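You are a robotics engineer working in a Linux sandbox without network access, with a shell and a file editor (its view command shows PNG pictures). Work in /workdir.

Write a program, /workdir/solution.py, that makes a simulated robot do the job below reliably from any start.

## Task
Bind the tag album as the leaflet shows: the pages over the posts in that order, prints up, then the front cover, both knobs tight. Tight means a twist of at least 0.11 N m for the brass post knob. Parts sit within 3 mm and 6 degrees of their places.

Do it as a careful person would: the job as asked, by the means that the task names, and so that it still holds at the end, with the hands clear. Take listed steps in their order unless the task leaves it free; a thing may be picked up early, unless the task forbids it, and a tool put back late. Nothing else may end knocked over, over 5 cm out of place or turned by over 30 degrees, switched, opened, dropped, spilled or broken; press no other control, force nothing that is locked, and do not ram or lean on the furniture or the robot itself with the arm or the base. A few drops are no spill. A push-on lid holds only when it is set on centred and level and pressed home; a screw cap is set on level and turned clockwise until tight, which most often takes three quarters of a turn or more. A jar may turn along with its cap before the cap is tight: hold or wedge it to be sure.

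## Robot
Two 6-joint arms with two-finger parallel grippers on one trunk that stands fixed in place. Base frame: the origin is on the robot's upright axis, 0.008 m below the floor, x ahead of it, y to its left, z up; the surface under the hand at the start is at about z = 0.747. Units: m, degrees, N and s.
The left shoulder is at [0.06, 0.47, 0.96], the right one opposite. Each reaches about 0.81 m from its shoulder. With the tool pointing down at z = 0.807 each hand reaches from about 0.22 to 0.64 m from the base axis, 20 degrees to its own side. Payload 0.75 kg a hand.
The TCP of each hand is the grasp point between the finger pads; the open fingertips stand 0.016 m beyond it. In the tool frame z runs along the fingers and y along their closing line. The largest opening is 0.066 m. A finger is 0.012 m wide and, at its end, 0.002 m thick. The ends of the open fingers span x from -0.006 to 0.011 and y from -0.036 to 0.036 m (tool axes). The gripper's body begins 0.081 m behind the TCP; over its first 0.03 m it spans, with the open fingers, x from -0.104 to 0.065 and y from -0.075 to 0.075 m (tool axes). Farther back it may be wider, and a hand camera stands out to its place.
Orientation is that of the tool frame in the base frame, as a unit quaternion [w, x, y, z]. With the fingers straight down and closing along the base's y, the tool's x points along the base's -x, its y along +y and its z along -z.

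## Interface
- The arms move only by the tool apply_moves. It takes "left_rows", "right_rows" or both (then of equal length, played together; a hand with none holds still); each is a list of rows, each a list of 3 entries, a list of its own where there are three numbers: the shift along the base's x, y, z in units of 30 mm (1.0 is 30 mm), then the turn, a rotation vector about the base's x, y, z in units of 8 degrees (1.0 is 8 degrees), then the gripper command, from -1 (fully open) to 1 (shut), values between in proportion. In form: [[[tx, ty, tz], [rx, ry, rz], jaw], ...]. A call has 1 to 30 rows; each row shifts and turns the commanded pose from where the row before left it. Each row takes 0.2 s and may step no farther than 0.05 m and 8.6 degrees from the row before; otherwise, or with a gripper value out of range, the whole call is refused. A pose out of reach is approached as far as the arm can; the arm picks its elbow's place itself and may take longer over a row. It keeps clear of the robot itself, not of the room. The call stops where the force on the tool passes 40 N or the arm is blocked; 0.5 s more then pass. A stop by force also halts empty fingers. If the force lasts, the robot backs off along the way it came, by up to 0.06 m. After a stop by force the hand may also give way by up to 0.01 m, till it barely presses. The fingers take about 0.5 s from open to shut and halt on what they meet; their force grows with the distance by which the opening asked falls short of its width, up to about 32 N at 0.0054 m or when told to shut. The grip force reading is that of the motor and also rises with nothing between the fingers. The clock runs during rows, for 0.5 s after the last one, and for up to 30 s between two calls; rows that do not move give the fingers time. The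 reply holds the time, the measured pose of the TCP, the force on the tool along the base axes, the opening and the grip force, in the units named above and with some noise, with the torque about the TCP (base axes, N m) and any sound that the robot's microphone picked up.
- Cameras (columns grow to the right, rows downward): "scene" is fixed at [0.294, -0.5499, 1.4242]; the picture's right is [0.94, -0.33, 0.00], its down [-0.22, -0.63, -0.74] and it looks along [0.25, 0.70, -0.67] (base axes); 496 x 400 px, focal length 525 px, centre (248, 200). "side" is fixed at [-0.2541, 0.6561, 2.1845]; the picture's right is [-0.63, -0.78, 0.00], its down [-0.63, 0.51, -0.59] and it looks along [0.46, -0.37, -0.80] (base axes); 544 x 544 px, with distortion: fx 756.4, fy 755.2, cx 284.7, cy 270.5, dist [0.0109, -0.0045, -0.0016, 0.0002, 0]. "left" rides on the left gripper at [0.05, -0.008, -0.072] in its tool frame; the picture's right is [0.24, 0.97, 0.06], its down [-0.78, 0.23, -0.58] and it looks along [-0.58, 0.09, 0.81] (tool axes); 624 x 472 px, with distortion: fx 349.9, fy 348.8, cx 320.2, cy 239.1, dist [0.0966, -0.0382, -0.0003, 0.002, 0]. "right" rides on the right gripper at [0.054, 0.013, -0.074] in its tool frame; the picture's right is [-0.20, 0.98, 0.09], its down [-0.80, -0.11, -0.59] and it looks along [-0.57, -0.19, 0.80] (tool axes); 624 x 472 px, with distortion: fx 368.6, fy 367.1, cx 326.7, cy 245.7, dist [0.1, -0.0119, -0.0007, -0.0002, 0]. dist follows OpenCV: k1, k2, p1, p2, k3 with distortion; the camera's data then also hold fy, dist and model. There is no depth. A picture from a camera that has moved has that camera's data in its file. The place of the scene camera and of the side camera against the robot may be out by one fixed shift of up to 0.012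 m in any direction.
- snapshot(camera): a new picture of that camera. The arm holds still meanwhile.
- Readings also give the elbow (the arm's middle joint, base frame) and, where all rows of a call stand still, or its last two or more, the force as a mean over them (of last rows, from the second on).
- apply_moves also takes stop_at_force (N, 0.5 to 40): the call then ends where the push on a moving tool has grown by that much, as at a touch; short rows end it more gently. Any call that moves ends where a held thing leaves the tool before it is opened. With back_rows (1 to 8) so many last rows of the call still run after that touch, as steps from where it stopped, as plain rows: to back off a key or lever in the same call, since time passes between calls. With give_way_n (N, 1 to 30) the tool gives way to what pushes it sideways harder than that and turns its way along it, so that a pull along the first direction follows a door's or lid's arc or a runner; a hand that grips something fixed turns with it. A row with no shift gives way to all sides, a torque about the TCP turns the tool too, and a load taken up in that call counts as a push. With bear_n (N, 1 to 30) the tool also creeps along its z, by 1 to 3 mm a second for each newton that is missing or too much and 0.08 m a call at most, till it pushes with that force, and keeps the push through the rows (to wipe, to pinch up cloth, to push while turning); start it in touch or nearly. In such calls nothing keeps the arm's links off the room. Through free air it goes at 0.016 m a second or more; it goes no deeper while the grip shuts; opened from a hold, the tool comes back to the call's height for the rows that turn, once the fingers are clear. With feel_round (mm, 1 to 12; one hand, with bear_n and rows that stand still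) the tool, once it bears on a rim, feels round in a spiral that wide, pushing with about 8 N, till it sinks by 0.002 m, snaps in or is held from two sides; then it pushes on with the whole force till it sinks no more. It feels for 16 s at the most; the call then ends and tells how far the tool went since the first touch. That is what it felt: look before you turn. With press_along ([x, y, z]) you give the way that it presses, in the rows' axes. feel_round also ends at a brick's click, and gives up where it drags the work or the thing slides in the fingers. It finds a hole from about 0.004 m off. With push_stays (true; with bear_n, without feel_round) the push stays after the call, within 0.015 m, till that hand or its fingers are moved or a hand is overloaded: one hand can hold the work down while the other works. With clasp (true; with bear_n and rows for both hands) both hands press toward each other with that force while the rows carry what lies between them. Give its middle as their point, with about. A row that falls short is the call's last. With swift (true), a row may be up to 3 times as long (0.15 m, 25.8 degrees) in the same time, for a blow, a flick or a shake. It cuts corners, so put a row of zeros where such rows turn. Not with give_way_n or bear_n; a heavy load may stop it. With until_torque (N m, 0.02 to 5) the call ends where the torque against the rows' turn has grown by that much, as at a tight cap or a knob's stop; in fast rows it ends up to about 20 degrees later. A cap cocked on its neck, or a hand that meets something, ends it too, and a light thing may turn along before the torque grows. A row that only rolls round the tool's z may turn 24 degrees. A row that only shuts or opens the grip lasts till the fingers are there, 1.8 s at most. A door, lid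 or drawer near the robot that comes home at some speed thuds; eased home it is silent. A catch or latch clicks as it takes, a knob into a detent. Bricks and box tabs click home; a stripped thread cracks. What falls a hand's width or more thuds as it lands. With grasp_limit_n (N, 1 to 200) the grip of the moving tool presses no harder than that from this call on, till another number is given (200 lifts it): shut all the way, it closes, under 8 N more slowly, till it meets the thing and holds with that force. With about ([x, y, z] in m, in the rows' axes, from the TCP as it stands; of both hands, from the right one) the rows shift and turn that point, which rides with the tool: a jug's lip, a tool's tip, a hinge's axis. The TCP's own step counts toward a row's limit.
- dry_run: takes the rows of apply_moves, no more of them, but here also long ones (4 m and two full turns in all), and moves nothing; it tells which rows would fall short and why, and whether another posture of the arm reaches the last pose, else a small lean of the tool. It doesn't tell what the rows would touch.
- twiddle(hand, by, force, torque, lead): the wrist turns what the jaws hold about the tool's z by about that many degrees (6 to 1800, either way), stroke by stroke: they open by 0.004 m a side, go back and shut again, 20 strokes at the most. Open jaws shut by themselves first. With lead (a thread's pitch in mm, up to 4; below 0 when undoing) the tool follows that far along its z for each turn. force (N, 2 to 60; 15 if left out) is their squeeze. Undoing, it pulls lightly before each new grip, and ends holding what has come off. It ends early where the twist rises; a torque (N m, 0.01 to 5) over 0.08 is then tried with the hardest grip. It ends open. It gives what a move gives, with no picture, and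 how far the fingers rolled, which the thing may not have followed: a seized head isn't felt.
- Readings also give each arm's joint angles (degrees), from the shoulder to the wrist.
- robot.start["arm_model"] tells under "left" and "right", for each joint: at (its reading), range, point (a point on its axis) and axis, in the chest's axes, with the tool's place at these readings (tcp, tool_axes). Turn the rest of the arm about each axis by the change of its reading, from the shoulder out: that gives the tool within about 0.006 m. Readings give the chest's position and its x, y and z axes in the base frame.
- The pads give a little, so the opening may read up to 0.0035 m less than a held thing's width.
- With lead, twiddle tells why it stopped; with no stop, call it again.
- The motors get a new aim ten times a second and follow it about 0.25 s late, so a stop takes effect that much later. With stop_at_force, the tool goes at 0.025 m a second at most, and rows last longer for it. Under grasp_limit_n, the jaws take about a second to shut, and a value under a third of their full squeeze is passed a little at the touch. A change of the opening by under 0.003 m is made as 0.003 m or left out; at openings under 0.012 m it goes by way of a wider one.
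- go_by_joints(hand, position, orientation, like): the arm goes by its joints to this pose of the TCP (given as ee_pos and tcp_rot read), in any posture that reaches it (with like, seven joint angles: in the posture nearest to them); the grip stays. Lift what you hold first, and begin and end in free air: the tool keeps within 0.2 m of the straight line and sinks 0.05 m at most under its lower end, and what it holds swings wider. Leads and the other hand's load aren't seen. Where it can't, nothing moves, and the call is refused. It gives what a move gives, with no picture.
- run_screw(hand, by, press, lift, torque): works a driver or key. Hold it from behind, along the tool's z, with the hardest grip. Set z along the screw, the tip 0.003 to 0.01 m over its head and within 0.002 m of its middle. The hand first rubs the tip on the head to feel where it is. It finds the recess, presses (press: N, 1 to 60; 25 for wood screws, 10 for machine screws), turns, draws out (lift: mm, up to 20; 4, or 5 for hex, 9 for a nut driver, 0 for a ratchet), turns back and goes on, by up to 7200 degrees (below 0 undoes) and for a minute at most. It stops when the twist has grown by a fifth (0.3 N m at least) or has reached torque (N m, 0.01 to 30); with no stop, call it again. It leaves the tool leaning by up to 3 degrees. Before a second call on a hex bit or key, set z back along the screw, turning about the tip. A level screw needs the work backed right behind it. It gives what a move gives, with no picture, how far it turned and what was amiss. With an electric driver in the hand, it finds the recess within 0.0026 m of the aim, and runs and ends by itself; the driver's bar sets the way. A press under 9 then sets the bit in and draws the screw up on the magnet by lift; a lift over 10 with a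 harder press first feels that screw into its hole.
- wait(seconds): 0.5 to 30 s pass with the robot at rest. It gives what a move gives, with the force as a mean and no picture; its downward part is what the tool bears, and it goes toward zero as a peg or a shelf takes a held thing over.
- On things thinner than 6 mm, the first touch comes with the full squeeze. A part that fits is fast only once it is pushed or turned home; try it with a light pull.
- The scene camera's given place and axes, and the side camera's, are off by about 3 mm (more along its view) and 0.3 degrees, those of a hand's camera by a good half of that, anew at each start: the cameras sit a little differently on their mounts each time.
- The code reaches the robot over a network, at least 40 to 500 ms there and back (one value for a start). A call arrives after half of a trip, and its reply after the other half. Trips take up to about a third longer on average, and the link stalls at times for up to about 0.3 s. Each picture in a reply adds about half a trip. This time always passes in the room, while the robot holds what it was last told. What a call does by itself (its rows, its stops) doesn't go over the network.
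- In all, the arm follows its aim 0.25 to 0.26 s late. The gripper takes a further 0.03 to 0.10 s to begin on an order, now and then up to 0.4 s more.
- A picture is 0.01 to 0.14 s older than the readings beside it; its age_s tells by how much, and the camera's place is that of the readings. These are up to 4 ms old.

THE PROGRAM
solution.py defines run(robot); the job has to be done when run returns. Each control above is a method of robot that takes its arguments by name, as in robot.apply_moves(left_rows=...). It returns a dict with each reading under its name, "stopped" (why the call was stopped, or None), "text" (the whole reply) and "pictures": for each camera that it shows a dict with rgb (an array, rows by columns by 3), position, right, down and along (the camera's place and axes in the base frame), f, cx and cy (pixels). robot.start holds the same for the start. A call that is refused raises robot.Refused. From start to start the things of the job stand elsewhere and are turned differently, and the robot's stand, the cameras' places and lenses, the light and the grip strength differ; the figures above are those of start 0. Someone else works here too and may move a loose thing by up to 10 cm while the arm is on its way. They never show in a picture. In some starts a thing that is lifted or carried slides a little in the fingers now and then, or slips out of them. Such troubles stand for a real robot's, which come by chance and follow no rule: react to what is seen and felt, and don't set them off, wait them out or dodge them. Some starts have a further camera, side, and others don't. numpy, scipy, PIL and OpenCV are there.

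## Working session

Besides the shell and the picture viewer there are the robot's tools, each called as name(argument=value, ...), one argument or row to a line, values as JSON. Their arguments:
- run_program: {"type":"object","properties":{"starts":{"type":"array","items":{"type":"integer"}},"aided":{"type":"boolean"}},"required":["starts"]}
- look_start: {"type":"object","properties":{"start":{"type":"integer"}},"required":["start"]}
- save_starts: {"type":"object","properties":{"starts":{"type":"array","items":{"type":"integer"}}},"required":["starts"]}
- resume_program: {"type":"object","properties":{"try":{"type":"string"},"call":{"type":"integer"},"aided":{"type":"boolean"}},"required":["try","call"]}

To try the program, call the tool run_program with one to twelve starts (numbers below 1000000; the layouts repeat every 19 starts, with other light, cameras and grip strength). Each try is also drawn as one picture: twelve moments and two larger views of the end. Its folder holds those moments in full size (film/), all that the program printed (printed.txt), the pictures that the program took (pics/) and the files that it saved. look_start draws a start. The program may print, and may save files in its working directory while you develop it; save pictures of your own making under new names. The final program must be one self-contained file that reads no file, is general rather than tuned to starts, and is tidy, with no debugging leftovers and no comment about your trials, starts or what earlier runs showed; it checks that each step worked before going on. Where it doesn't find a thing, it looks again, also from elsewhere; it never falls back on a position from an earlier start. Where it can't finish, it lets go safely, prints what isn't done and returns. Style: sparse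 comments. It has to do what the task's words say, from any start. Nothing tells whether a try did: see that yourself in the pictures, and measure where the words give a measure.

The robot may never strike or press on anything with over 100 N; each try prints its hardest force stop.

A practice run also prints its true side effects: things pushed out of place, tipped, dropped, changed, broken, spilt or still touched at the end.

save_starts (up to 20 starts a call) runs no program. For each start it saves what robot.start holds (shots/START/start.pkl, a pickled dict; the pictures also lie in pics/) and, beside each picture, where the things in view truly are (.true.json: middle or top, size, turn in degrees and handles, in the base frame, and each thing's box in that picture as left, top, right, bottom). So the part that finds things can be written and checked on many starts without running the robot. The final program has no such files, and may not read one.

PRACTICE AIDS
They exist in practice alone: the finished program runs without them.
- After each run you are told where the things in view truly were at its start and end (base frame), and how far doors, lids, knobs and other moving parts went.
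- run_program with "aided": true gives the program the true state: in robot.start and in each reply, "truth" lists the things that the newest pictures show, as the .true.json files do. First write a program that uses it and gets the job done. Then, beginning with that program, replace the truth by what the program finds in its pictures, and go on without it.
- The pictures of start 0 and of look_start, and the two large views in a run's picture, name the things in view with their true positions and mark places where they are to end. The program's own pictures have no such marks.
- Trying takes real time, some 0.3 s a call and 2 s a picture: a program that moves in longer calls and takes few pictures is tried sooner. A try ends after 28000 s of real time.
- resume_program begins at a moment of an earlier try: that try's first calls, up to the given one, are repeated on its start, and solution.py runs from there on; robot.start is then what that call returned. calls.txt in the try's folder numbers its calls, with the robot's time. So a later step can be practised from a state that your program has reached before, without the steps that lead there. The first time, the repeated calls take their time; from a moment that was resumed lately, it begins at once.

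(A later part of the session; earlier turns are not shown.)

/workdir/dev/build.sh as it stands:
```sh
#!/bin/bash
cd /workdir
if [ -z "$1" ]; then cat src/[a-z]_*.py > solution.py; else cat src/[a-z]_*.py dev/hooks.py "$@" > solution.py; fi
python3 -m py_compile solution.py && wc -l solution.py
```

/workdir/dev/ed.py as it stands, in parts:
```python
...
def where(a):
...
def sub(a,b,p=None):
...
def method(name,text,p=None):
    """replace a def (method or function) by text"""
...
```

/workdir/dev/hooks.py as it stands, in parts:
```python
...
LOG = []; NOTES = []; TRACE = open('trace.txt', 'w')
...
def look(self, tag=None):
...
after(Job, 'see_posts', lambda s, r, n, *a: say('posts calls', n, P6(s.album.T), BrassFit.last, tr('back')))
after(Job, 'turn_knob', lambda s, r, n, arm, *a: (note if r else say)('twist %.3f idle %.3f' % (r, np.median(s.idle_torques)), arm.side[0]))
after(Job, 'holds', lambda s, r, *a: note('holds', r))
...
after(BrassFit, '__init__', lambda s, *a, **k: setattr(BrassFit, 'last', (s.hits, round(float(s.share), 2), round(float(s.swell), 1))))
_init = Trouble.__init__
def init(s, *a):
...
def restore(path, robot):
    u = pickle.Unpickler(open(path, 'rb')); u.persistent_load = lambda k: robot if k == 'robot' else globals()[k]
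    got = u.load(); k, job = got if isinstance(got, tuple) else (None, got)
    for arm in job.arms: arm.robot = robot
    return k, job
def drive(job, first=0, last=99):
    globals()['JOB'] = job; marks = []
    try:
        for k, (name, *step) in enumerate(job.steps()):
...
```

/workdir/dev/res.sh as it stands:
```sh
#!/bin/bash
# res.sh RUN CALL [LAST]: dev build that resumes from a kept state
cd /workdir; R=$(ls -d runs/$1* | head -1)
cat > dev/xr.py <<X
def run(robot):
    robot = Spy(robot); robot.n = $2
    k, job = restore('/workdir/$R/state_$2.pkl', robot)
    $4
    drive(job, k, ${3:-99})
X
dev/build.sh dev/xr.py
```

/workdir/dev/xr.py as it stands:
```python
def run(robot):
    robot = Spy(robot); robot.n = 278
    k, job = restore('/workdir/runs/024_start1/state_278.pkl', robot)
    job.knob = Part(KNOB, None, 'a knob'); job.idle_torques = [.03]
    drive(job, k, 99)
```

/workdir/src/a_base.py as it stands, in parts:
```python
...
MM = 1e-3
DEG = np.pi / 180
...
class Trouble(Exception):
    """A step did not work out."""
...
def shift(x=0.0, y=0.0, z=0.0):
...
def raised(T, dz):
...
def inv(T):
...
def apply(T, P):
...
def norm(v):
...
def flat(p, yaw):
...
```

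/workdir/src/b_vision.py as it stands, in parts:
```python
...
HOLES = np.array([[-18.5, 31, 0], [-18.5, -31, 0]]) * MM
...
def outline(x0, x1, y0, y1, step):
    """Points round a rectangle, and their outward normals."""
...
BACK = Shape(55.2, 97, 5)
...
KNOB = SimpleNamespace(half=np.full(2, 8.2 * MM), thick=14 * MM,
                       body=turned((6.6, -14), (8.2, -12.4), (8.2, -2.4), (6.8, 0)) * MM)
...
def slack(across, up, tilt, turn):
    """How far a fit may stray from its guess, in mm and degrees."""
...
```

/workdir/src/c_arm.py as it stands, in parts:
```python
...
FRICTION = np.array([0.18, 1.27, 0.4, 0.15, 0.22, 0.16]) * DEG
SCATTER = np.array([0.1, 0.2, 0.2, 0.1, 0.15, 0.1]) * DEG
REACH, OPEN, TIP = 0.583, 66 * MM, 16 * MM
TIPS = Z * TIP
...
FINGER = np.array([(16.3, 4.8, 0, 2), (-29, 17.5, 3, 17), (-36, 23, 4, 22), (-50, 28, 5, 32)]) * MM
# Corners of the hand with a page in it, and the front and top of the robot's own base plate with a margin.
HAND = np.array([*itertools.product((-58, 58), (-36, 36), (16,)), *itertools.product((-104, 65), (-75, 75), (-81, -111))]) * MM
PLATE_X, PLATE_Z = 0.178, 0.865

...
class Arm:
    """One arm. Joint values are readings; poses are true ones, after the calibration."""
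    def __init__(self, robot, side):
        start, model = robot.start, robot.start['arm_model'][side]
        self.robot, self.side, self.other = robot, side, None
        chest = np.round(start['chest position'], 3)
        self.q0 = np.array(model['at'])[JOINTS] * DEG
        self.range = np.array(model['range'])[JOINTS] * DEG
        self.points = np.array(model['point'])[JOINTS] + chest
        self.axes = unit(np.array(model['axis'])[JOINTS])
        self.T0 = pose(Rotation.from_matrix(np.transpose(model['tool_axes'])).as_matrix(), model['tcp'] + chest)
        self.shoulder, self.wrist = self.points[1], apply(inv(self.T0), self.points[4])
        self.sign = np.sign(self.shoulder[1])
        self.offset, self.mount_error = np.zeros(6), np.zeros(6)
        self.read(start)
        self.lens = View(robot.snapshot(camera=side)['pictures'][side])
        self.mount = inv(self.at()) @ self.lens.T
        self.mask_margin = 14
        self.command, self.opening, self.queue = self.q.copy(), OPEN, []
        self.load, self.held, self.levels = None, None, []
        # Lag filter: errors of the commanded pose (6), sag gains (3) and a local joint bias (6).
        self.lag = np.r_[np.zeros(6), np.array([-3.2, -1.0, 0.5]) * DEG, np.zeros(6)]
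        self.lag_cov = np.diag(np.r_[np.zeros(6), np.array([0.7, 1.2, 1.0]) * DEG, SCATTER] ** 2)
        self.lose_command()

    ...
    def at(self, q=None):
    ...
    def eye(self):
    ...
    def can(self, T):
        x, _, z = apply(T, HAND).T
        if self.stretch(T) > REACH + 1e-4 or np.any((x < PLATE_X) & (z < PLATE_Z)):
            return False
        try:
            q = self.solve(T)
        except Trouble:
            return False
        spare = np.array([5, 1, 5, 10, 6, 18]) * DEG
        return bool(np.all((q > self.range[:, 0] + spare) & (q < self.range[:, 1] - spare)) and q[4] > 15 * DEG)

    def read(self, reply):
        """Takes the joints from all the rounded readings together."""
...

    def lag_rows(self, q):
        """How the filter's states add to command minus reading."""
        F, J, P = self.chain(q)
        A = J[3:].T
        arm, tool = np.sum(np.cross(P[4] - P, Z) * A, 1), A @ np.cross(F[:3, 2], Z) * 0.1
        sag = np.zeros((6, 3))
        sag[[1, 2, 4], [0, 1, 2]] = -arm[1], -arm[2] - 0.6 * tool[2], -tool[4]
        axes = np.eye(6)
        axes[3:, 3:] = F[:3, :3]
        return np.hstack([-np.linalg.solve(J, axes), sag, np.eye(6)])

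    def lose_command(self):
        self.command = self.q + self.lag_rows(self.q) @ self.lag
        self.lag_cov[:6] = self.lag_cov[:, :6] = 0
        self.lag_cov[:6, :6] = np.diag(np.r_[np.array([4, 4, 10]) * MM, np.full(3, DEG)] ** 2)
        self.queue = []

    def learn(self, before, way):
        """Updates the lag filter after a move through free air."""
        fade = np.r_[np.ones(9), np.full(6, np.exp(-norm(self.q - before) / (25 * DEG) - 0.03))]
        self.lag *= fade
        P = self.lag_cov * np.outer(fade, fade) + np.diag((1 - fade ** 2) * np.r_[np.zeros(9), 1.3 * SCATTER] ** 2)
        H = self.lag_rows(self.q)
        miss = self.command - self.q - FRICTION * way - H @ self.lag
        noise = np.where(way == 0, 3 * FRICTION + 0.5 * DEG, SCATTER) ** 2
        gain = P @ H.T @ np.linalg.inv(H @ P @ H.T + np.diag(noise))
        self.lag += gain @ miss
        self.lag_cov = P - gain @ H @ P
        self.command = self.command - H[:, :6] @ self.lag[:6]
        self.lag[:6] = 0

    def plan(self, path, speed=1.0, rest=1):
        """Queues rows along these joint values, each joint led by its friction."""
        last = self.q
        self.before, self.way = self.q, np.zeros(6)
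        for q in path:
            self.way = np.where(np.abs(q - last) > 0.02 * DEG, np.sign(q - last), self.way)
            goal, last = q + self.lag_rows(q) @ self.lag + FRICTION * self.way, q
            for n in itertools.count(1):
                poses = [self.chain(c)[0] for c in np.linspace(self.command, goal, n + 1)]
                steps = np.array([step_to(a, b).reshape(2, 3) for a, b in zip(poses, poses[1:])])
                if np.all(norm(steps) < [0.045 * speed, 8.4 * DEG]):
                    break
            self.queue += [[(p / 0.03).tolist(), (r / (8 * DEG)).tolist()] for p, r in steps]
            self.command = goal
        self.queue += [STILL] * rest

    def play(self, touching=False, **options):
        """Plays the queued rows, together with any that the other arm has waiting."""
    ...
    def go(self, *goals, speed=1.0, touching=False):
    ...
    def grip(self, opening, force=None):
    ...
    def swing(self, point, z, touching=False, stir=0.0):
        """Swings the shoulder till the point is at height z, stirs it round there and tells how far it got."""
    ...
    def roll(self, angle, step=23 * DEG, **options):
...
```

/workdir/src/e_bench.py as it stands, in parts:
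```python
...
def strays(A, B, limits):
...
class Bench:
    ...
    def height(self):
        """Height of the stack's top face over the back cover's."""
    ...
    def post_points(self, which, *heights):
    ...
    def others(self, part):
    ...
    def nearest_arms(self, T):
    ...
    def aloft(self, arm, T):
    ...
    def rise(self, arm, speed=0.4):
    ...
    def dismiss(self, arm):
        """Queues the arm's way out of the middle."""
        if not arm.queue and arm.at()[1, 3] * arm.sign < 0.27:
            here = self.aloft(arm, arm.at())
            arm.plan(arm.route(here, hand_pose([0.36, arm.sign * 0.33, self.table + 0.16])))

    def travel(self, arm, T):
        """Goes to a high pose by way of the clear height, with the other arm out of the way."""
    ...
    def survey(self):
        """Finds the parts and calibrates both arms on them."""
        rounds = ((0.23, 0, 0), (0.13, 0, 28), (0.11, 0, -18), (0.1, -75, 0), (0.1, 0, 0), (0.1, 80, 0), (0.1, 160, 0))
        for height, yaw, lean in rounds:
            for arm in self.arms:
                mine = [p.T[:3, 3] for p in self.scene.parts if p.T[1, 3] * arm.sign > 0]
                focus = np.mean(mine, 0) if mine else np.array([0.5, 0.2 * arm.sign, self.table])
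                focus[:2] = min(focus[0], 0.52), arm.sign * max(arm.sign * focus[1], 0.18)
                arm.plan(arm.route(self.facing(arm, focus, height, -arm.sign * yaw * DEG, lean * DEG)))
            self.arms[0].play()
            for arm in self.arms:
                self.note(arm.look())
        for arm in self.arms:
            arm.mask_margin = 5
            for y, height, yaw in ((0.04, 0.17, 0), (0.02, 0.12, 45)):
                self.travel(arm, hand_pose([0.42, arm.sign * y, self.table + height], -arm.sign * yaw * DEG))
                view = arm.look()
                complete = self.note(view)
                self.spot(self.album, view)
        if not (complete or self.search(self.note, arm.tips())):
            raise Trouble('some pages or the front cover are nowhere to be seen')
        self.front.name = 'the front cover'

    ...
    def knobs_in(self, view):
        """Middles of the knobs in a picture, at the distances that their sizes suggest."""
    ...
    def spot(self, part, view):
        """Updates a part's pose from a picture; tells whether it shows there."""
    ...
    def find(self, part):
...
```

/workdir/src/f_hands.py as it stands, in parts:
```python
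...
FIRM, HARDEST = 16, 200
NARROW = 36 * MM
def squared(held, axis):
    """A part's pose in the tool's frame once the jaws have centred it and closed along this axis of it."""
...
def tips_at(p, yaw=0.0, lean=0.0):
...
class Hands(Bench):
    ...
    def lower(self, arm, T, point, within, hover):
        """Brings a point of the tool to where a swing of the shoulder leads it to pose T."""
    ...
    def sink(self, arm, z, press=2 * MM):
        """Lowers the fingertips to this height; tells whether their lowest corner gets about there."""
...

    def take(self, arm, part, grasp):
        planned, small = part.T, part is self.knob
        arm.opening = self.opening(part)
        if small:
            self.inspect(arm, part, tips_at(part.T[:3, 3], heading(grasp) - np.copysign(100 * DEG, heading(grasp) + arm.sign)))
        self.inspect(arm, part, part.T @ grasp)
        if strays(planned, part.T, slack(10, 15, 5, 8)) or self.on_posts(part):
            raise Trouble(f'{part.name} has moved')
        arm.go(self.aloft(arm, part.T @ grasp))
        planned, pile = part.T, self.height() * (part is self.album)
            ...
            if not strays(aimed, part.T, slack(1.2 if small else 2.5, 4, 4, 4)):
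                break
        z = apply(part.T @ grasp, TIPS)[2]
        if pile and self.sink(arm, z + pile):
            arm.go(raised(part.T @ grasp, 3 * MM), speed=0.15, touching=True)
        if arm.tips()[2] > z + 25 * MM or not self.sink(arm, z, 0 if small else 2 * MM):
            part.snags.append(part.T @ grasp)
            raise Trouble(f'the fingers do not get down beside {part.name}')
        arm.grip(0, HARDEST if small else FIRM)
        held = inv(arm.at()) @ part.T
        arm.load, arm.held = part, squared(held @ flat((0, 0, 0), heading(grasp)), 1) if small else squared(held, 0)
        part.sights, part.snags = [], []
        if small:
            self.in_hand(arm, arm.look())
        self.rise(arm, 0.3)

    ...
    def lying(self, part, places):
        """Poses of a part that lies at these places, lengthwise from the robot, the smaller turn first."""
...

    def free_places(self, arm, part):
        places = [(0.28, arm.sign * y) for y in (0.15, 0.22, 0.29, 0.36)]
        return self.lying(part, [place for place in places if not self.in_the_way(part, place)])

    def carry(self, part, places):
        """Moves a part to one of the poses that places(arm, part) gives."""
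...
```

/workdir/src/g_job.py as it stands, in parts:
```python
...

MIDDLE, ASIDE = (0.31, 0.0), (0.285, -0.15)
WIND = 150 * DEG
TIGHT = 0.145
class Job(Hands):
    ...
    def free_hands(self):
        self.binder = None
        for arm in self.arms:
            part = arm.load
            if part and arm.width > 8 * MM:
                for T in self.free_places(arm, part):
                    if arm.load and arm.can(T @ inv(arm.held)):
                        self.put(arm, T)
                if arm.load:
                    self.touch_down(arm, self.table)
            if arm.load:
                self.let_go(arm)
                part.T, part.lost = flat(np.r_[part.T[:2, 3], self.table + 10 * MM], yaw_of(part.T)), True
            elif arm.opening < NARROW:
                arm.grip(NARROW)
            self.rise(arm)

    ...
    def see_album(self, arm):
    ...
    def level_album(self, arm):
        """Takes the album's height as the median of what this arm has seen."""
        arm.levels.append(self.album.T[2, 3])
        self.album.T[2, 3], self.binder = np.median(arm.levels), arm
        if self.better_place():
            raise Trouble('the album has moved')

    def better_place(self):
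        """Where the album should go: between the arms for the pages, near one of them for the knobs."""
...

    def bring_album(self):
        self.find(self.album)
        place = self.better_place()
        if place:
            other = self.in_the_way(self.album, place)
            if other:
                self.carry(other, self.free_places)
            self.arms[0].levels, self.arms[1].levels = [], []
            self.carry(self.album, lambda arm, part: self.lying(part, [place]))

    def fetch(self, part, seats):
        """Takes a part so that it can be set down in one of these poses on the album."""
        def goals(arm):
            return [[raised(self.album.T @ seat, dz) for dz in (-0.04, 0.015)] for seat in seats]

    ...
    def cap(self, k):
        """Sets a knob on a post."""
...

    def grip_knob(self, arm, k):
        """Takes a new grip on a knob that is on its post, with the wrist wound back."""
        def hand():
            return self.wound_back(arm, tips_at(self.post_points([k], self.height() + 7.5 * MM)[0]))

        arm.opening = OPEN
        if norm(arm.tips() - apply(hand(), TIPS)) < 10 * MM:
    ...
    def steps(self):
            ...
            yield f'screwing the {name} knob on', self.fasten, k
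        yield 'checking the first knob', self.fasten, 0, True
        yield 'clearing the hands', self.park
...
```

```bash
cd /workdir && sed -n 186,228p runs/028_start9/trace.txt | cut -c1-150; sed -n 310,362p runs/028_start9/trace.txt | cut -c1-150
```

```text
   361 swing miss 2.2 z 810.6
   362 roll q6 -149 lag -0.98 T 0.01 [ 318.95 -125.07  812.76] -2.9 0.0661
   363 spot right the back cover [ 282.87 -148.68  749.75] yaw -92.9 tilt 0.0 [([0.28, -0.148, 0.77], -94.0, 0)]
   366 aim calls 2 [-0.16 -0.03  0.11]
   367 swing miss -2.8 z 790.3 True
   370 roll q6 -116 lag 0.40 T 0.03 [ 314.91 -132.88  789.81] 11.9 0.0154
   371 roll q6 -82 lag 0.71 T 0.05 [ 315.03 -132.84  789.71] 12.7 0.0154
   372 roll q6 -48 lag 0.50 T 0.07 [ 314.96 -132.78  789.55] 12.5 0.0154
   373 roll q6 -14 lag 0.20 T 0.03 [ 314.61 -132.65  789.42] 11.6 0.0154
   374 roll q6 20 lag 0.31 T 0.06 [ 314.62 -132.44  789.2 ] 10.3 0.0154
   375 roll q6 54 lag 0.22 T 0.02 [ 314.51 -132.25  789.15] 9.8 0.0154
   376 roll q6 88 lag 0.70 T 0.03 [ 314.54 -132.21  789.09] 9.5 0.0154
   377 roll q6 122 lag 0.41 T 0.03 [ 314.92 -131.88  788.88] 9.9 0.0154
   378 roll q6 150 lag 0.38 T 0.02 [ 314.94 -131.86  788.89] 8.9 0.0154
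   379 roll q6 150 lag -0.37 T -0.01 [ 314.87 -131.79  788.84] 9.5 0.0154
   381 twist 0.000 idle 0.031 r
   382 swing miss 3.2 z 811.2
   383 roll q6 -150 lag -0.58 T 0.00 [ 322.1  -124.36  812.02] -2.8 0.0661
   384 spot right the back cover [ 284.18 -149.73  749.87] yaw -94.4 tilt 0.0 [([0.282, -0.148, 0.77], -94.0, 0)]
   387 aim calls 2 [ 0.66 -0.05  0.26]
   388 swing miss -4.1 z 788.8 True
   391 roll q6 -117 lag 0.50 T 0.05 [ 315.62 -133.87  788.22] 13.9 0.0154
   392 roll q6 -83 lag 0.50 T 0.03 [ 316.05 -133.44  787.96] 15.6 0.0154
   393 roll q6 -49 lag 0.75 T 0.04 [ 316.43 -133.08  787.85] 14.7 0.0154
   394 roll q6 -15 lag 0.81 T 0.02 [ 316.96 -133.2   787.62] 14.0 0.0154
   395 roll q6 -15 lag -0.12 T -0.00 [ 316.98 -133.22  787.61] 13.9 0.0154
   397 twist 0.000 idle 0.031 r
   398 swing miss 1.1 z 808.9
   399 roll q6 -149 lag -0.89 T -0.00 [ 320.03 -127.32  809.38] -2.4 0.0661
   400 spot right the back cover [ 284.76 -149.56  749.94] yaw -94.6 tilt 0.0 [([0.283, -0.148, 0.77], -95.0, 0)]
   403 aim calls 2 [-0.53 -0.02 -0.09]
   404 swing miss -4.7 z 788.2 True
   407 roll q6 -117 lag 0.62 T 0.07 [ 316.75 -134.76  787.57] 14.1 0.0157
   408 roll q6 -117 lag -0.18 T 0.05 [ 316.81 -134.7   787.58] 15.7 0.0157
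   410 twist 0.000 idle 0.031 r
   411 swing miss -0.4 z 807.5
   412 roll q6 -149 lag -0.90 T -0.02 [ 322.44 -129.05  807.49] -3.0 0.0658
   413 spot right the back cover [ 285.43 -150.    750.08] yaw -95.4 tilt 0.0 [([0.283, -0.149, 0.77], -95.0, 0)]
   414 aim calls 0 [-0.18 -0.01  0.03]
   415 swing miss -5.0 z 788.0 True
   418 roll q6 -151 lag -0.36 T 0.05 [ 317.46 -136.13  786.64] 16.1 0.0157
   420 twist 0.000 idle 0.031 r
   421 swing miss -1.3 z 806.6
   526 twist 0.000 idle 0.033 r
   527 swing miss 2.2 z 810.4
   528 roll q6 -149 lag -1.19 T -0.05 [ 322.1  -130.81  810.66] -2.8 0.0655
   529 spot right the back cover [ 285.7  -149.76  750.6 ] yaw -98.8 tilt 0.0 [([0.284, -0.149, 0.77], -99.0, 0)]
   531 aim calls 1 [-0.23  0.26  0.64]
   532 swing miss -1.3 z 791.9 True
   535 roll q6 -116 lag 0.61 T 0.14 [ 318.06 -135.67  791.48] 10.7 0.0157
   537 roll q6 -111 lag 0.59 T 0.06 [ 318.2  -135.64  789.66] 14.5 0.0157
   538 roll q6 -105 lag 0.35 T 0.08 [ 318.16 -135.59  788.52] 11.9 0.0161
   539 roll q6 -98 lag 0.08 T 0.05 [ 318.31 -135.68  788.29] 9.6 0.0157
   540 roll q6 -93 lag 0.41 T 0.10 [ 318.47 -135.69  787.57] 9.0 0.0157
   541 roll q6 -93 lag -0.69 T -0.03 [ 318.48 -135.69  787.57] 9.3 0.0154
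   543 twist 0.000 idle 0.034 r
   544 swing miss 2.7 z 810.9
   545 roll q6 -149 lag -0.93 T 0.01 [ 323.03 -131.86  811.07] -2.0 0.0655
   546 spot right the back cover [ 282.84 -139.18  750.97] yaw -118.6 tilt 0.0 [([0.28, -0.138, 0.77], -119.0, 0)]
   548 aim calls 1 [-0.22  0.34  0.27]
   549 swing miss -4.1 z 789.2 True
   552 roll q6 -117 lag 0.32 T 0.08 [ 317.93 -139.13  786.72] 10.1 0.0157
   553 roll q6 -116 lag -0.89 T -0.00 [ 317.91 -139.14  786.79] 10.4 0.0157
   555 twist 0.000 idle 0.034 r
   556 swing miss 0.8 z 809.1
   557 roll q6 -149 lag -0.98 T -0.01 [ 321.68 -132.36  809.88] -2.2 0.0658
   558 spot right the back cover [ 283.11 -139.39  751.02] yaw -119.3 tilt 0.0 [([0.28, -0.139, 0.77], -120.0, 0)]
   559 aim calls 0 [-0.32  0.    0.12]
   560 swing miss -3.0 z 790.3 True
   563 roll q6 -117 lag 0.80 T 0.13 [ 318.04 -138.73  786.83] 9.6 0.0154
   565 roll q6 -117 lag -1.15 T -0.05 [ 318.92 -137.97  786.32] 20.3 0.0154
567 twist 0.032 idle 0.034 r
   568 swing miss 0.4 z 808.7
   569 roll q6 -149 lag -0.86 T -0.04 [ 321.71 -134.11  808.65] -2.3 0.0661
   570 spot right the back cover [ 284.51 -129.35  751.01] yaw -134.4 tilt 0.0 [([0.281, -0.129, 0.77], -135.0, 0)]
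   571 aim calls 0 [-0.01  0.04  0.23]
   572 swing miss -4.2 z 789.2 True
   575 roll q6 -117 lag 0.58 T 0.08 [ 319.17 -139.97  786.17] 12.9 0.0154
   576 roll q6 -117 lag -0.63 T 0.01 [ 319.24 -139.9   786.18] 11.3 0.0154
   578 twist 0.000 idle 0.034 r
   579 swing miss -0.4 z 808.0
   580 roll q6 -149 lag -0.87 T -0.05 [ 322.37 -131.69  808.94] -2.3 0.0661
   581 spot right the back cover [ 284.48 -125.17  750.69] yaw -144.1 tilt 0.0 [([0.282, -0.124, 0.77], -144.0, 0)]
   583 aim calls 1 [ 0.07  0.66 -0.04]
   584 swing miss -4.5 z 789.0 True
   587 roll q6 -117 lag 0.46 T 0.06 [ 316.3  -141.21  786.45] 10.5 0.0157
   588 roll q6 -117 lag -0.54 T -0.01 [ 316.45 -141.11  786.47] 12.2 0.0157
   590 twist 0.000 idle 0.034 r
   591 swing miss -1.0 z 807.5
   592 roll q6 -149 lag -1.18 T -0.02 [ 322.53 -134.93  809.28] -2.7 0.0658
   593 spot right the back cover [ 285.47 -126.05  750.38] yaw -144.7 tilt 0.0 [([0.283, -0.125, 0.77], -145.0, 0)]
   595 aim calls 1 [0.4  0.4  0.09]
   596 swing miss -3.9 z 789.5 True
   599 roll q6 -117 lag 0.34 T 0.07 [ 316.39 -141.6   786.67] 8.9 0.0154
   600 roll q6 -117 lag -0.52 T -0.01 [ 316.61 -141.52  786.56] 9.6 0.0154
   602 twist 0.000 idle 0.034 r
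```

```bash
cd /workdir && cat dev/ed.py && cp -r src src_ctx5 && python3 - <<'E'
import pickle,numpy as np
L=pickle.load(open('runs/028_start9/log.pkl','rb'))
for e in L:
    if e['kind']!='pic' and e['n'] in (823,825,840): print(e['r']['text'],'\n')
E
sed -n 823,826p runs/028_start9/calls.txt | cut -c1-400
```

```text
import glob,re
def where(a):
    F=[p for p in sorted(glob.glob('/workdir/src/[a-z]_*.py')) if a in open(p).read()]
    assert len(F)==1,(a,F); return F[0]
def sub(a,b,p=None):
    p=p or where(a); s=open(p).read(); assert s.count(a)==1,(p,a,s.count(a)); open(p,'w').write(s.replace(a,b))
def method(name,text,p=None):
    """replace a def (method or function) by text"""
    p=p or where(f'def {name}('); L=open(p).read().split('\n')
    i=next(k for k,l in enumerate(L) if l.strip().startswith(f'def {name}(')); ind=len(L[i])-len(L[i].lstrip()); j=i+1
    while j<len(L) and (not L[j].strip() or len(L[j])-len(L[j].lstrip())>ind): j+=1
    while not L[j-1].strip(): j-=1
    new=text.strip('\n').split('\n') if text.strip() else []
    if not new: j+=1+(ind==0)
    open(p,'w').write('\n'.join(L[:i]+new+L[j:]))
clock: 1187.7
left_ee_pos: [0.3585, 0.3283, 0.9097]
left_tcp_rot: [-0.002, -0.01, 1.0, -0.014]
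left_wrist_force: [3.4, -1.6, -1.9]
left_mean force: [2.91, -1.73, -1.25]
left_ft_torque: [-0.03, -0.03, -0.01]
left_grip_width: 0.0658
left_gripper_force: 0.0
left_joint angles: [24.4, 1.7, 0.0, 118.1, 1.8, 59.7, 24.7]
left_elbow: [0.1219, 0.4418, 1.2579]
right_ee_pos: [0.328, -0.0793, 0.8098]
right_tcp_rot: [-0.017, 0.982, 0.186, -0.03]
right_wrist_force: [-1.5, -2.3, 0.9]
right_mean force: [-2.19, -2.97, 0.98]
right_ft_torque: [0.1, -0.12, 0.01]
right_grip_width: 0.0157
right_gripper_force: 29.1
right_joint angles: [54.0, 35.8, 0.0, 86.4, 4.4, 59.1, -149.8]
right_elbow: [0.1921, -0.2889, 1.169]
right joints allow a turn about the tool's z of: [320.0, -20.0]
chest position: [-0.0, -0.0002, 0.96]
chest axes: [[1.0, 0.0, 0.0], [0.0, 1.0, 0.0], [0.0, 0.0, 1.0]] 

clock: 1189.6
left_ee_pos: [0.3585, 0.3283, 0.9097]
left_tcp_rot: [-0.002, -0.01, 1.0, -0.014]
left_wrist_force: [3.8, -0.9, -1.9]
left_ft_torque: [-0.02, -0.02, 0.04]
left_grip_width: 0.0658
left_gripper_force: 0.1
left_joint angles: [24.4, 1.7, 0.0, 118.1, 1.8, 59.7, 24.7]
left_elbow: [0.1219, 0.4418, 1.2579]
right_ee_pos: [0.3282, -0.0795, 0.8096]
right_tcp_rot: [-0.006, 0.994, -0.103, -0.034]
right_wrist_force: [-5.3, -6.9, 12.0]
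right_ft_torque: [0.05, -0.14, 0.03]
right_grip_width: 0.0157
right_gripper_force: 29.4
right_joint angles: [54.0, 35.9, 0.0, 86.2, 4.3, 59.3, -116.5]
right_elbow: [0.1922, -0.289, 1.168]
right joints allow a turn about the tool's z of: [290.0, -60.0]
chest position: [-0.0001, -0.0002, 0.96]
chest axes: [[1.0, 0.0, 0.0002], [0.0, 1.0, 0.0], [-0.0002, 0.0, 1.0]] 

clock: 1203.7
left_ee_pos: [0.3585, 0.3284, 0.9097]
left_tcp_rot: [-0.002, -0.01, 1.0, -0.014]
left_wrist_force: [3.9, -2.0, -1.3]
left_mean force: [3.09, -2.05, -1.18]
left_ft_torque: [-0.03, 0.01, 0.03]
left_grip_width: 0.0658
left_gripper_force: 0.1
left_joint angles: [24.4, 1.7, 0.0, 118.1, 1.8, 59.7, 24.7]
left_elbow: [0.1219, 0.4418, 1.2579]
right_ee_pos: [0.3291, -0.0802, 0.8073]
right_tcp_rot: [-0.036, 0.316, 0.948, 0.0]
right_wrist_force: [2.0, 3.7, -2.6]
right_mean force: [2.46, 3.96, -2.96]
right_ft_torque: [0.07, -0.04, -0.01]
right_grip_width: 0.0357
right_gripper_force: 0.1
right_joint angles: [53.7, 36.0, 0.0, 86.5, 4.6, 58.8, 88.1]
right_elbow: [0.1931, -0.289, 1.1682]
right joints allow a turn about the tool's z of: [80.0, -260.0]
chest position: [-0.0, -0.0002, 0.96]
chest axes: [[1.0, 0.0, 0.0], [0.0, 1.0, 0.0], [0.0, 0.0, 1.0]] 

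823 1187.7 s apply_moves
824 1188.5 s apply_moves
825 1189.6 s apply_moves
826 1190.7 s apply_moves
```

```bash
cd /workdir && python3 - <<'E'
exec(open('/workdir/dev/ed.py').read())
# ---- arm
sub("""# Corners of the hand with a page in it, and the front and top of the robot's own base plate with a margin.
HAND = np.array([*itertools.product((-58, 58), (-36, 36), (16,)), *itertools.product((-104, 65), (-75, 75), (-81, -111))]) * MM
""","""# Outer corners of the hand, and the front and top of the robot's own base plate with a margin.
HAND = np.array([(x, side * y, z) for side in (-1, 1) for x, y, z in (
    (0, 36, 16), (-30, 75, -50), (30, 75, -50), (-30, 75, -105), (30, 75, -105),
    (66, 24, -61), (66, 24, -86), (-105, 22, -95), (-115, 22, -117))]) * MM
""")
sub("""        self.load, self.held, self.levels = None, None, []
        # Lag filter: errors of the commanded pose (6), sag gains (3) and a local joint bias (6).
        self.lag = np.r_[np.zeros(6), np.array([-3.2, -1.0, 0.5]) * DEG, np.zeros(6)]
        self.lag_cov = np.diag(np.r_[np.zeros(6), np.array([0.7, 1.2, 1.0]) * DEG, SCATTER] ** 2)
""","""        self.load, self.held, self.bracing, self.levels = None, None, False, []
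        # Lag filter: errors of the commanded pose (6), sag gains (3), a local joint bias (6) and friction (6).
        self.lag = np.r_[np.zeros(6), np.array([-3.2, -1.0, 0.5]) * DEG, np.zeros(6), FRICTION]
        self.lag_cov = np.diag(np.r_[np.zeros(6), np.array([0.7, 1.2, 1.0]) * DEG, SCATTER, 0.2 * FRICTION] ** 2)
""")
sub("""        x, _, z = apply(T, HAND).T
""","""        x, _, z = apply(T, np.vstack([HAND, apply(self.held, self.load.shape.body * 1.08)]) if self.load else HAND).T
""")
sub("def lag_rows(self, q):","def lag_rows(self, q, way):")
sub("sag, np.eye(6)])","sag, np.eye(6), np.diag(way)])")
sub("self.command = self.q + self.lag_rows(self.q) @ self.lag","self.command = self.q + self.lag_rows(self.q, np.zeros(6)) @ self.lag")
method('learn','''
    def learn(self, before, way):
        """Updates the lag filter after a move through free air."""
        kept = np.exp(-norm(self.q - before) / (25 * DEG) - 0.03)
        fade = np.r_[np.ones(9), np.full(6, kept), np.ones(6)]
        self.lag *= fade
        P = self.lag_cov * np.outer(fade, fade) + (1 - kept ** 2) * np.diag(np.r_[np.zeros(9), 1.3 * SCATTER, 0.05 * FRICTION] ** 2)
        H = self.lag_rows(self.q, way)
        miss = self.command - self.q - H @ self.lag
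        noise = np.where(way == 0, 3 * FRICTION + 0.5 * DEG, SCATTER) ** 2
        gain = P @ H.T @ np.linalg.inv(H @ P @ H.T + np.diag(noise))
        self.lag += gain @ miss
        self.lag_cov = P - gain @ H @ P
        self.command = self.command - H[:, :6] @ self.lag[:6]
        self.lag[:6] = 0
''')
sub("goal, last = q + self.lag_rows(q) @ self.lag + FRICTION * self.way, q","goal, last = q + self.lag_rows(q, self.way) @ self.lag, q")
# ---- bench
sub("if not arm.queue and arm.at()[1, 3] * arm.sign < 0.27:","if not (arm.queue or arm.bracing) and arm.at()[1, 3] * arm.sign < 0.27:")
# ---- hands
sub("""    def take(self, arm, part, grasp):
        planned""","""    def seize(self, arm, part, grasp):
        planned""")
sub("""        arm.grip(0, HARDEST if small else FIRM)
        held = inv(arm.at()) @ part.T
""","""        arm.grip(0, HARDEST if small else FIRM)
        part.sights, part.snags = [], []

    def take(self, arm, part, grasp):
        self.seize(arm, part, grasp)
        held, small = inv(arm.at()) @ part.T, part is self.knob
""")
sub("""squared(held, 0)
        part.sights, part.snags = [], []
""","""squared(held, 0)
""")
method('in_the_way','''
    def in_the_way(self, part, T):
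        half = part.shape.half * self.scale + [16 * MM, 12 * MM]
        for other in self.others(part):
            rim = outline(*np.outer(other.shape.half * self.scale, [-1, 1]).ravel(), 5 * MM)[1]
            if np.any(np.all(np.abs(apply(inv(T) @ other.T, rim)[:, :2]) < half, 1)):
                return other
        return None
''')
method('free_places','''
    def free_places(self, arm, part):
        places = [(0.28, arm.sign * y) for y in (0.15, 0.22, 0.29, 0.36)]
        return [T for T in self.lying(part, places) if not self.in_the_way(part, T)]
''')
# ---- job
sub("MIDDLE, ASIDE = (0.31, 0.0), (0.285, -0.15)","FOR_PAGES, FOR_KNOBS = (0.31, 0.0), (0.29, 0.0)")
method('better_place','''
    def better_places(self):
        """Where the album should go, if it isn't there: lengthwise for the pages, crosswise for the knobs."""
        if self.front in self.stack:
            T = flat((*FOR_KNOBS, self.table + BACK.thick * self.scale), 0)
            return [T] if strays(T, self.album.T, slack(25, 25, 20, 20)) else []
        return self.lying(self.album, [FOR_PAGES]) if norm(self.album.T[:2, 3] - FOR_PAGES) > 0.03 else []
''')
sub("if self.better_place():","if self.better_places():")
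method('bring_album','''
    def bring_album(self):
        self.find(self.album)
        places = self.better_places()
        if places:
            other = self.in_the_way(self.album, places[0])
            if other:
                self.carry(other, self.free_places)
            self.arms[0].levels, self.arms[1].levels = [], []
            self.carry(self.album, lambda arm, part: places)
''')
sub("return [[raised(self.album.T @ seat, dz) for dz in (-0.04, 0.015)] for seat in seats]","return [[raised(self.album.T @ seat, dz) for dz in (self.height() - 0.04, 0.015)] for seat in seats]")
method('grip_knob','''
    def brace(self, arm, k):
        """Holds the album on the table by the end far from post k, leaning out of the other hand's way."""
        end = -np.sign(HOLES[k, 1])
        grasp = tips_at([0, end * 37 * MM * self.scale, 0], end * 90 * DEG, -43 * DEG)
        self.see_album(arm)
        self.seize(arm, self.album, grasp)
        arm.bracing = True
        if abs(arm.width - 2 * BACK.half[0] * self.scale) > 5 * MM:
            raise Trouble('the album is not in the hand')

    def unbrace(self, arm):
        self.withdraw(arm.other)
        arm.grip(OPEN)
        arm.bracing = False
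        arm.go(arm.at() @ shift(z=-0.05), speed=0.3)

    def reach_knob(self, arm, k):
        """Lowers the open fingers round a knob that is on its post."""
        def hand():
            return tips_at(self.post_points([k], self.height() + 6.5 * MM)[0], -arm.sign * 90 * DEG)

        arm.opening = OPEN
        self.travel(arm, self.aloft(arm, hand()))
        if not self.spot(self.album, arm.look()):
            raise Trouble('the album is not where it was')
        self.level_album(arm)
        arm.opening = NARROW
        z = apply(hand(), TIPS)[2]
        self.lower(arm, hand(), TIPS, 0.7 * MM, 15 * MM)
        arm.swing(TIPS, z + 5 * MM)
        if not self.sink(arm, z, 0):
            raise Trouble('the fingers do not get down beside a knob')
''')
method('turn_knob','''
    def turn_knob(self, arm):
        """Turns the knob between the fingers through one stroke, in small steps once it is seated; gives the twist reached."""
        arm.roll(-WIND - arm.q[5])
        arm.grip(0, HARDEST)
        if abs(arm.width - 2 * KNOB.half[0] * self.scale) > 3 * MM:
            raise Trouble('the knob is not on its post')
        twists = []
        while arm.q[5] < WIND - 5 * DEG and len(twists) < 9:
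            arm.roll(6 * DEG if twists else min(34 * DEG, WIND - arm.q[5]))
            twists.append(arm.torque - np.median(self.idle_torques))
            if max(twists[-3:]) < 0.07:
                self.idle_torques.append(arm.torque)
                twists = []
        arm.roll(-1 * DEG)
        arm.grip(NARROW)
        return sum(sorted(twists)[-3:]) / 3
''')
method('fasten','''
    def fasten(self, k):
        """Runs a knob down its post and tightens it, while the other hand keeps the album from turning along."""
        self.bring_album()
        arm = self.nearest_arms(shift(*self.post_points([k], 0)[0]))[0]
        knobs = list(self.knobs_in(self.see_album(arm)))
        if not any(norm(p - self.post_points([k], self.height() + 9 * MM)[0]) < 14 * MM for p in knobs):
            self.cap(k)
        self.brace(arm.other, k)
        self.reach_knob(arm, k)
        for _ in range(14):
            if self.turn_knob(arm) > TIGHT:
                return self.unbrace(arm.other)
        raise Trouble('a knob does not get tight')
''')
method('park','''
    def withdraw(self, arm):
        self.rise(arm)
        self.dismiss(arm)
        arm.play()

    def park(self):
        for arm in self.arms:
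            self.withdraw(arm)
''')
sub("yield 'checking the first knob', self.fasten, 0, True","yield 'checking the first knob', self.fasten, 0")
sub("""        for arm in self.arms:
            part = arm.load
""","""        for arm in sorted(self.arms, key=lambda arm: arm.bracing):
            part = arm.load
""")
sub("""            elif arm.opening < NARROW:
""","""            elif arm.bracing:
                self.unbrace(arm)
            elif arm.opening < NARROW:
""")
s=open('dev/hooks.py').read()
s=s.replace("_init = Trouble.__init__","""_learn = Arm.learn
def learn(s, before, way):
    LOG.append(dict(kind='learn', n=SPY.n, side=s.side, q=s.q.copy(), before=before.copy(), way=way.copy(), command=s.command.copy(), lag=s.lag.copy())); _learn(s, before, way); LOG[-1]['after'] = s.command.copy()
Arm.learn = learn
_init = Trouble.__init__""")
s=s.replace("    for arm in job.arms: arm.robot = robot\n","""    for arm in job.arms:
        arm.robot = robot
        if len(arm.lag) == 15:
            arm.lag = np.r_[arm.lag, FRICTION]; P = np.diag(np.r_[np.zeros(15), 0.2 * FRICTION] ** 2); P[:15, :15] = arm.lag_cov; arm.lag_cov = P; arm.bracing = False
""")
open('dev/hooks.py','w').write(s)
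E
dev/res.sh 028_start9 312
```

```text
1822 solution.py
```

resume_program(
  try="028_start9",
  call=312,
  aided=true,
)

```text
start 9: the program ran to its end; ended at 3150 s after 1915 calls; force stops 0; side effects: tj back is still touched; picture: runs/029_start9/film.png
truly, at the start (base frame, m): album back cover middle [0.509, 0.129, 0.77], turned -103.0 degrees; blue album page middle [0.44, 0.246, 0.764], turned -110.0 degrees; yellow album page middle [0.595, -0.088, 0.764], turned -77.0 degrees; red album page middle [0.588, 0.229, 0.764], turned 94.0 degrees; green album page middle [0.602, -0.19, 0.764], turned 115.0 degrees; pink album page middle [0.451, 0.336, 0.764], turned 84.0 degrees; purple album page middle [0.594, 0.335, 0.764], turned -96.0 degrees; orange album page middle [0.461, -0.091, 0.764], turned 91.0 degrees; album front cover middle [0.464, -0.2, 0.764], turned -106.0 degrees; brass post knob middle [0.607, -0.26, 0.761], turned -91.0 degrees; brass post knob middle [0.466, -0.275, 0.761], turned 106.0 degrees; cover board middle [0.533, -0.179, 0.754], turned -87.0 degrees; page board middle [0.514, 0.287, 0.754], turned -95.0 degrees
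truly, at the end (base frame, m): album back cover middle [0.309, -0.002, 0.77], turned 0.0 degrees; blue album page middle [0.309, 0.001, 0.753], turned 0.0 degrees; yellow album page middle [0.309, 0.002, 0.757], turned 0.0 degrees; red album page middle [0.309, 0.002, 0.761], turned 0.0 degrees; green album page middle [0.309, 0.001, 0.766], turned 0.0 degrees; pink album page middle [0.309, 0.002, 0.77], turned 0.0 degrees; purple album page middle [0.309, 0.001, 0.774], turned 0.0 degrees; orange album page middle [0.309, 0.001, 0.779], turned 0.0 degrees; album front cover middle [0.309, -0.003, 0.784], turned 0.0 degrees; brass post knob middle [0.322, 0.02, 0.793], turned 105.0 degrees; brass post knob middle [0.29, 0.028, 0.798], turned -47.0 degrees; cover board middle [0.533, -0.179, 0.754], turned -87.0 degrees; page board middle [0.514, 0.287, 0.754], turned -95.0 degrees
marks [312] clock 3150.3
364 holds True
568 TROUBLE a knob does not get tight ['drive', 'attempt', 'fasten']
939 TROUBLE the left arm was stopped: stopped in row 2 (left hand): the held thing ['turn_knob', 'roll', 'play']
1116 !! stopped in row 2 (left hand): the held thing left the tool; the commanded pose is now the  []
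1116 TROUBLE the left arm was stopped: stopped in row 2 (left hand): the held thing ['turn_knob', 'roll', 'play']
1170 TROUBLE a knob is not where it was ['take', 'seize', 'inspect']
1371 TROUBLE a knob does not get tight ['drive', 'attempt', 'fasten']
1585 TROUBLE a knob does not get tight ['drive', 'attempt', 'fasten']
1664 twist 0.026 idle -0.026 l
1797 TROUBLE a knob does not get tight ['drive', 'attempt', 'fasten']
2009 TROUBLE a knob does not get tight ['drive', 'attempt', 'fasten']
2055 twist 0.024 idle -0.025 l
2227 TROUBLE a knob does not get tight ['drive', 'attempt', 'fasten']
2227 GAVE UP a knob does not get tight
```

```bash
cd /workdir && sed -n 1,75p runs/029_start9/trace.txt | cut -c1-230; grep -nE "TROUBLE|holds" runs/029_start9/trace.txt | cut -c1-150; cat dev/show.py
```

```text
== 10 screwing the first knob on call 312 clock 523.0
   314 spot right the back cover [314.73  -2.66 750.15] yaw -88.3 tilt 0.0 [([0.314, -0.003, 0.77], -89.0, 0)]
   317 aim calls 1 [ 1.01  0.35 -0.2 ]
   318 spot right the back cover [314.56  -2.81 749.57] yaw -88.2 tilt 0.0 [([0.314, -0.003, 0.77], -89.0, 0)]
   319 swing miss -0.7 z 777.4 True
   321 swing miss 3.0 z 745.6 True
   326 in_hand True 0.0546 [ 0.17 -0.15 11.47] up [-0.28 -0.02] [290.13  -0.92 763.1 ] yaw 0.4 tilt 0.1 [([0.29, 0.0, 0.783], 0.0, 0)]
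   328 swing miss 4.1 z 745.6 True
   333 spot left the back cover [288.92   3.9  750.96] yaw 0.2 tilt 0.0 [([0.29, 0.001, 0.77], -1.0, 0)]
   335 spot right a knob [ 469.45 -274.34  763.29] yaw 0.0 tilt 0.0 [([0.607, -0.26, 0.761], -91.0, 0), ([0.466, -0.275, 0.761], 106.0, 0)]
   337 spot right the back cover [289.58   0.39 749.6 ] yaw 0.2 tilt 0.0 [([0.29, 0.001, 0.77], -1.0, 0)]
   339 spot right a knob [ 468.56 -273.79  766.3 ] yaw 0.0 tilt 0.0 [([0.607, -0.26, 0.761], -91.0, 0), ([0.466, -0.275, 0.761], 106.0, 0)]
   341 spot right a knob [ 469.   -273.75  766.24] yaw 0.0 tilt 0.0 [([0.607, -0.26, 0.761], -91.0, 0), ([0.466, -0.275, 0.761], 106.0, 0)]
   343 aim calls 0 [-0.23  0.15 -0.22]
   344 spot right a knob [ 468.85 -273.66  766.09] yaw 0.0 tilt 0.0 [([0.607, -0.26, 0.761], -91.0, 0), ([0.466, -0.275, 0.761], 106.0, 0)]
   345 swing miss -0.3 z 755.4 True
   347 in_hand True 0.0157 [1.12 0.01 5.22] up [-0.34 -0.  ] [ 469.01 -274.2   766.2 ] yaw 0.2 tilt 0.1 [([0.607, -0.26, 0.761], -91.0, 0), ([0.466, -0.275, 0.761], 106.0, 0)]
   351 in_hand True 0.0157 [0.98 0.01 5.22] up [-0.35 -0.  ] [260.36  28.07 819.86] yaw -140.7 tilt 0.1 [([0.607, -0.26, 0.761], -91.0, 0), ([0.261, 0.03, 0.815], -35.0, 0)]
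   351 posts calls 3 [290.09  -0.58 749.61] yaw 0.2 tilt 0.0 (array([43]), 0.9, 0.3) [([0.29, 0.001, 0.77], -1.0, 0)]
   353 aim calls 1 [ 0.82 -0.49  0.45]
   354 swing miss -1.7 z 795.8
   356 aim calls 2 [0.29 0.28 0.53]
   357 in_hand True 0.0157 [0.98 0.02 5.22] up [-0.35 -0.  ] [271.63  30.8  809.87] yaw -141.4 tilt 0.3 [([0.607, -0.26, 0.761], -91.0, 0), ([0.272, 0.032, 0.805], -36.0, 0)]
   358 swing miss 2.3 z 789.8 True
   360 roll q6 149 lag 0.74 T 0.02 [270.98  27.81 791.63] 6.5 0.0154
   361 in_hand True 0.0154 [0.04 0.01 5.22] up [-0.35 -0.  ] [270.92  28.05 802.34] yaw -80.9 tilt 0.9 [([0.607, -0.26, 0.761], -91.0, 0), ([0.271, 0.031, 0.798], 24.0, 1)]
   363 swing miss -5.4 z 792.1 True
364 holds True
   364 start True 7 depth 4.4
   365 swing miss -0.1 z 788.4 True
   370 spot right the back cover [287.64  -1.52 749.99] yaw -2.0 tilt 0.0 [([0.288, -0.001, 0.77], -3.0, 0)]
   372 spot right the back cover [288.29  -2.15 749.88] yaw -2.3 tilt 0.0 [([0.288, -0.001, 0.77], -3.0, 0)]
   374 aim calls 0 [ 0.56 -0.35 -0.06]
   375 spot right the back cover [288.71  -2.57 749.72] yaw -2.3 tilt 0.0 [([0.288, -0.001, 0.77], -3.0, 0)]
   376 swing miss -0.6 z 782.6 True
   378 swing miss 0.1 z 747.8 True
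   381 spot left the back cover [288.23   2.52 750.36] yaw -2.5 tilt 0.0 [([0.288, -0.001, 0.77], -3.0, 0)]
   384 aim calls 2 [-0.24  0.    0.13]
   385 swing miss -0.9 z 796.7
   386 swing miss -1.4 z 791.2 True
   387 roll q6 -149 lag -0.49 T -0.00 [271.44  34.11 791.13] 1.2 0.0357
   389 roll q6 -117 lag 0.66 T 0.01 [271.04  33.75 790.76] 3.4 0.0157
   390 roll q6 -82 lag 0.59 T -0.03 [271.03  33.32 790.82] 1.8 0.0157
   391 roll q6 -48 lag 0.49 T -0.00 [271.61  32.78 790.95] 0.8 0.0157
   392 roll q6 -15 lag 0.62 T -0.03 [271.99  32.52 790.84] 5.2 0.0157
   393 roll q6 20 lag 0.27 T -0.00 [272.21  32.93 790.94] 4.9 0.0157
   394 roll q6 54 lag 0.58 T -0.04 [272.44  33.33 791.02] 6.2 0.0157
   395 roll q6 88 lag 0.47 T -0.05 [272.3   33.91 791.15] 0.0 0.0157
   396 roll q6 121 lag 0.99 T -0.08 [271.95  34.25 791.25] 4.7 0.0157
   397 roll q6 150 lag 0.79 T -0.05 [271.65  34.61 791.22] 3.3 0.0157
   398 roll q6 150 lag -0.39 T 0.06 [271.64  34.6  791.23] 5.2 0.0157
   399 twist 0.000 idle -0.028 l
   400 roll q6 -150 lag -0.59 T -0.01 [271.44  33.53 791.17] 0.0 0.0357
   402 roll q6 -117 lag 0.69 T -0.01 [271.35  33.44 791.16] 2.7 0.0157
   403 roll q6 -83 lag 0.98 T -0.04 [271.48  33.27 791.09] 2.6 0.0157
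   404 roll q6 -49 lag 0.82 T -0.04 [271.64  33.16 791.11] 8.1 0.0157
   405 roll q6 -15 lag 0.89 T 0.00 [271.73  33.28 791.01] 6.8 0.0157
   406 roll q6 19 lag 0.70 T -0.04 [271.82  33.21 791.06] 7.1 0.0157
   407 roll q6 53 lag 0.11 T -0.02 [271.9   33.23 791.1 ] 5.4 0.0157
   408 roll q6 87 lag 0.45 T -0.02 [271.89  33.49 791.04] 5.5 0.0157
   409 roll q6 121 lag 0.08 T -0.00 [271.9   33.87 791.06] 5.0 0.0157
   410 roll q6 150 lag 0.56 T -0.01 [271.77  33.99 791.03] 5.0 0.0157
   411 roll q6 150 lag -0.44 T 0.04 [271.69  34.17 791.09] 1.9 0.0157
   412 twist 0.000 idle -0.022 l
   413 roll q6 -150 lag -0.67 T -0.04 [271.72  33.34 791.08] 1.8 0.0357
   415 roll q6 -117 lag 0.95 T -0.04 [272.06  33.19 791.04] 2.5 0.0157
   416 roll q6 -83 lag 0.76 T 0.01 [271.91  33.44 790.96] 6.3 0.0157
   417 roll q6 -49 lag 0.95 T -0.03 [271.8   33.53 790.93] 7.5 0.0157
   418 roll q6 -15 lag 0.77 T -0.05 [271.56  33.57 790.97] 8.1 0.0157
   419 roll q6 19 lag 0.67 T -0.05 [271.4   33.46 790.98] 9.4 0.0157
   420 roll q6 53 lag 0.35 T 0.03 [271.31  33.4  790.85] 7.2 0.0157
   421 roll q6 87 lag 0.17 T 0.00 [271.33  33.1  790.95] 7.3 0.0157
   422 roll q6 121 lag 0.59 T -0.03 [271.15  33.47 791.09] 2.5 0.0157
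   423 roll q6 150 lag 0.59 T 0.03 [271.4   33.47 790.96] 2.4 0.0157
   424 roll q6 150 lag -0.31 T 0.04 [271.48  33.25 791.03] 3.3 0.0157
28:364 holds True
209:568 TROUBLE a knob does not get tight ['drive', 'attempt', 'fasten']
395:782 TROUBLE a knob does not get tight ['drive', 'attempt', 'fasten']
417:833 TROUBLE the posts are not where they were ['cap', 'offer', 'see_posts']
445:886 holds True
449:892 TROUBLE the album has moved ['brace', 'see_album', 'level_album']
476:939 TROUBLE the left arm was stopped: stopped in row 2 (left hand): the held thing ['turn_knob', 'roll', 'play']
624:1116 TROUBLE the left arm was stopped: stopped in row 2 (left hand): the held thing ['turn_knob', 'roll', 'play']
648:1170 TROUBLE a knob is not where it was ['take', 'seize', 'inspect']
828:1371 TROUBLE a knob does not get tight ['drive', 'attempt', 'fasten']
1015:1585 TROUBLE a knob does not get tight ['drive', 'attempt', 'fasten']
1198:1797 TROUBLE a knob does not get tight ['drive', 'attempt', 'fasten']
1379:2009 TROUBLE a knob does not get tight ['drive', 'attempt', 'fasten']
1563:2227 TROUBLE a knob does not get tight ['drive', 'attempt', 'fasten']
exec(open('/workdir/dev/lib.py').read())
A=pics(sys.argv[1]); want=eval(sys.argv[2]); w=int(sys.argv[3]) if len(sys.argv)>3 else 474
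E=[e for e in A if e['n'] in want]
sheet([e['pic']['rgb'][:,:,::-1] for e in E],'/workdir/v/a.png',min(len(E),1900//w),(w,w*472//624),[e['tag'] for e in E])
for e in E:
    if len(sys.argv)>4: print(e['tag'],'tips',apply(e['hand'],Z*TIP)/MM,e['width'],[(t['name'][:10],t['centre'],t.get('yaw'),t.get('tilt')) for t in e['truth'] or [] if any(k in t['name'] for k in sys.argv[4:])])
```

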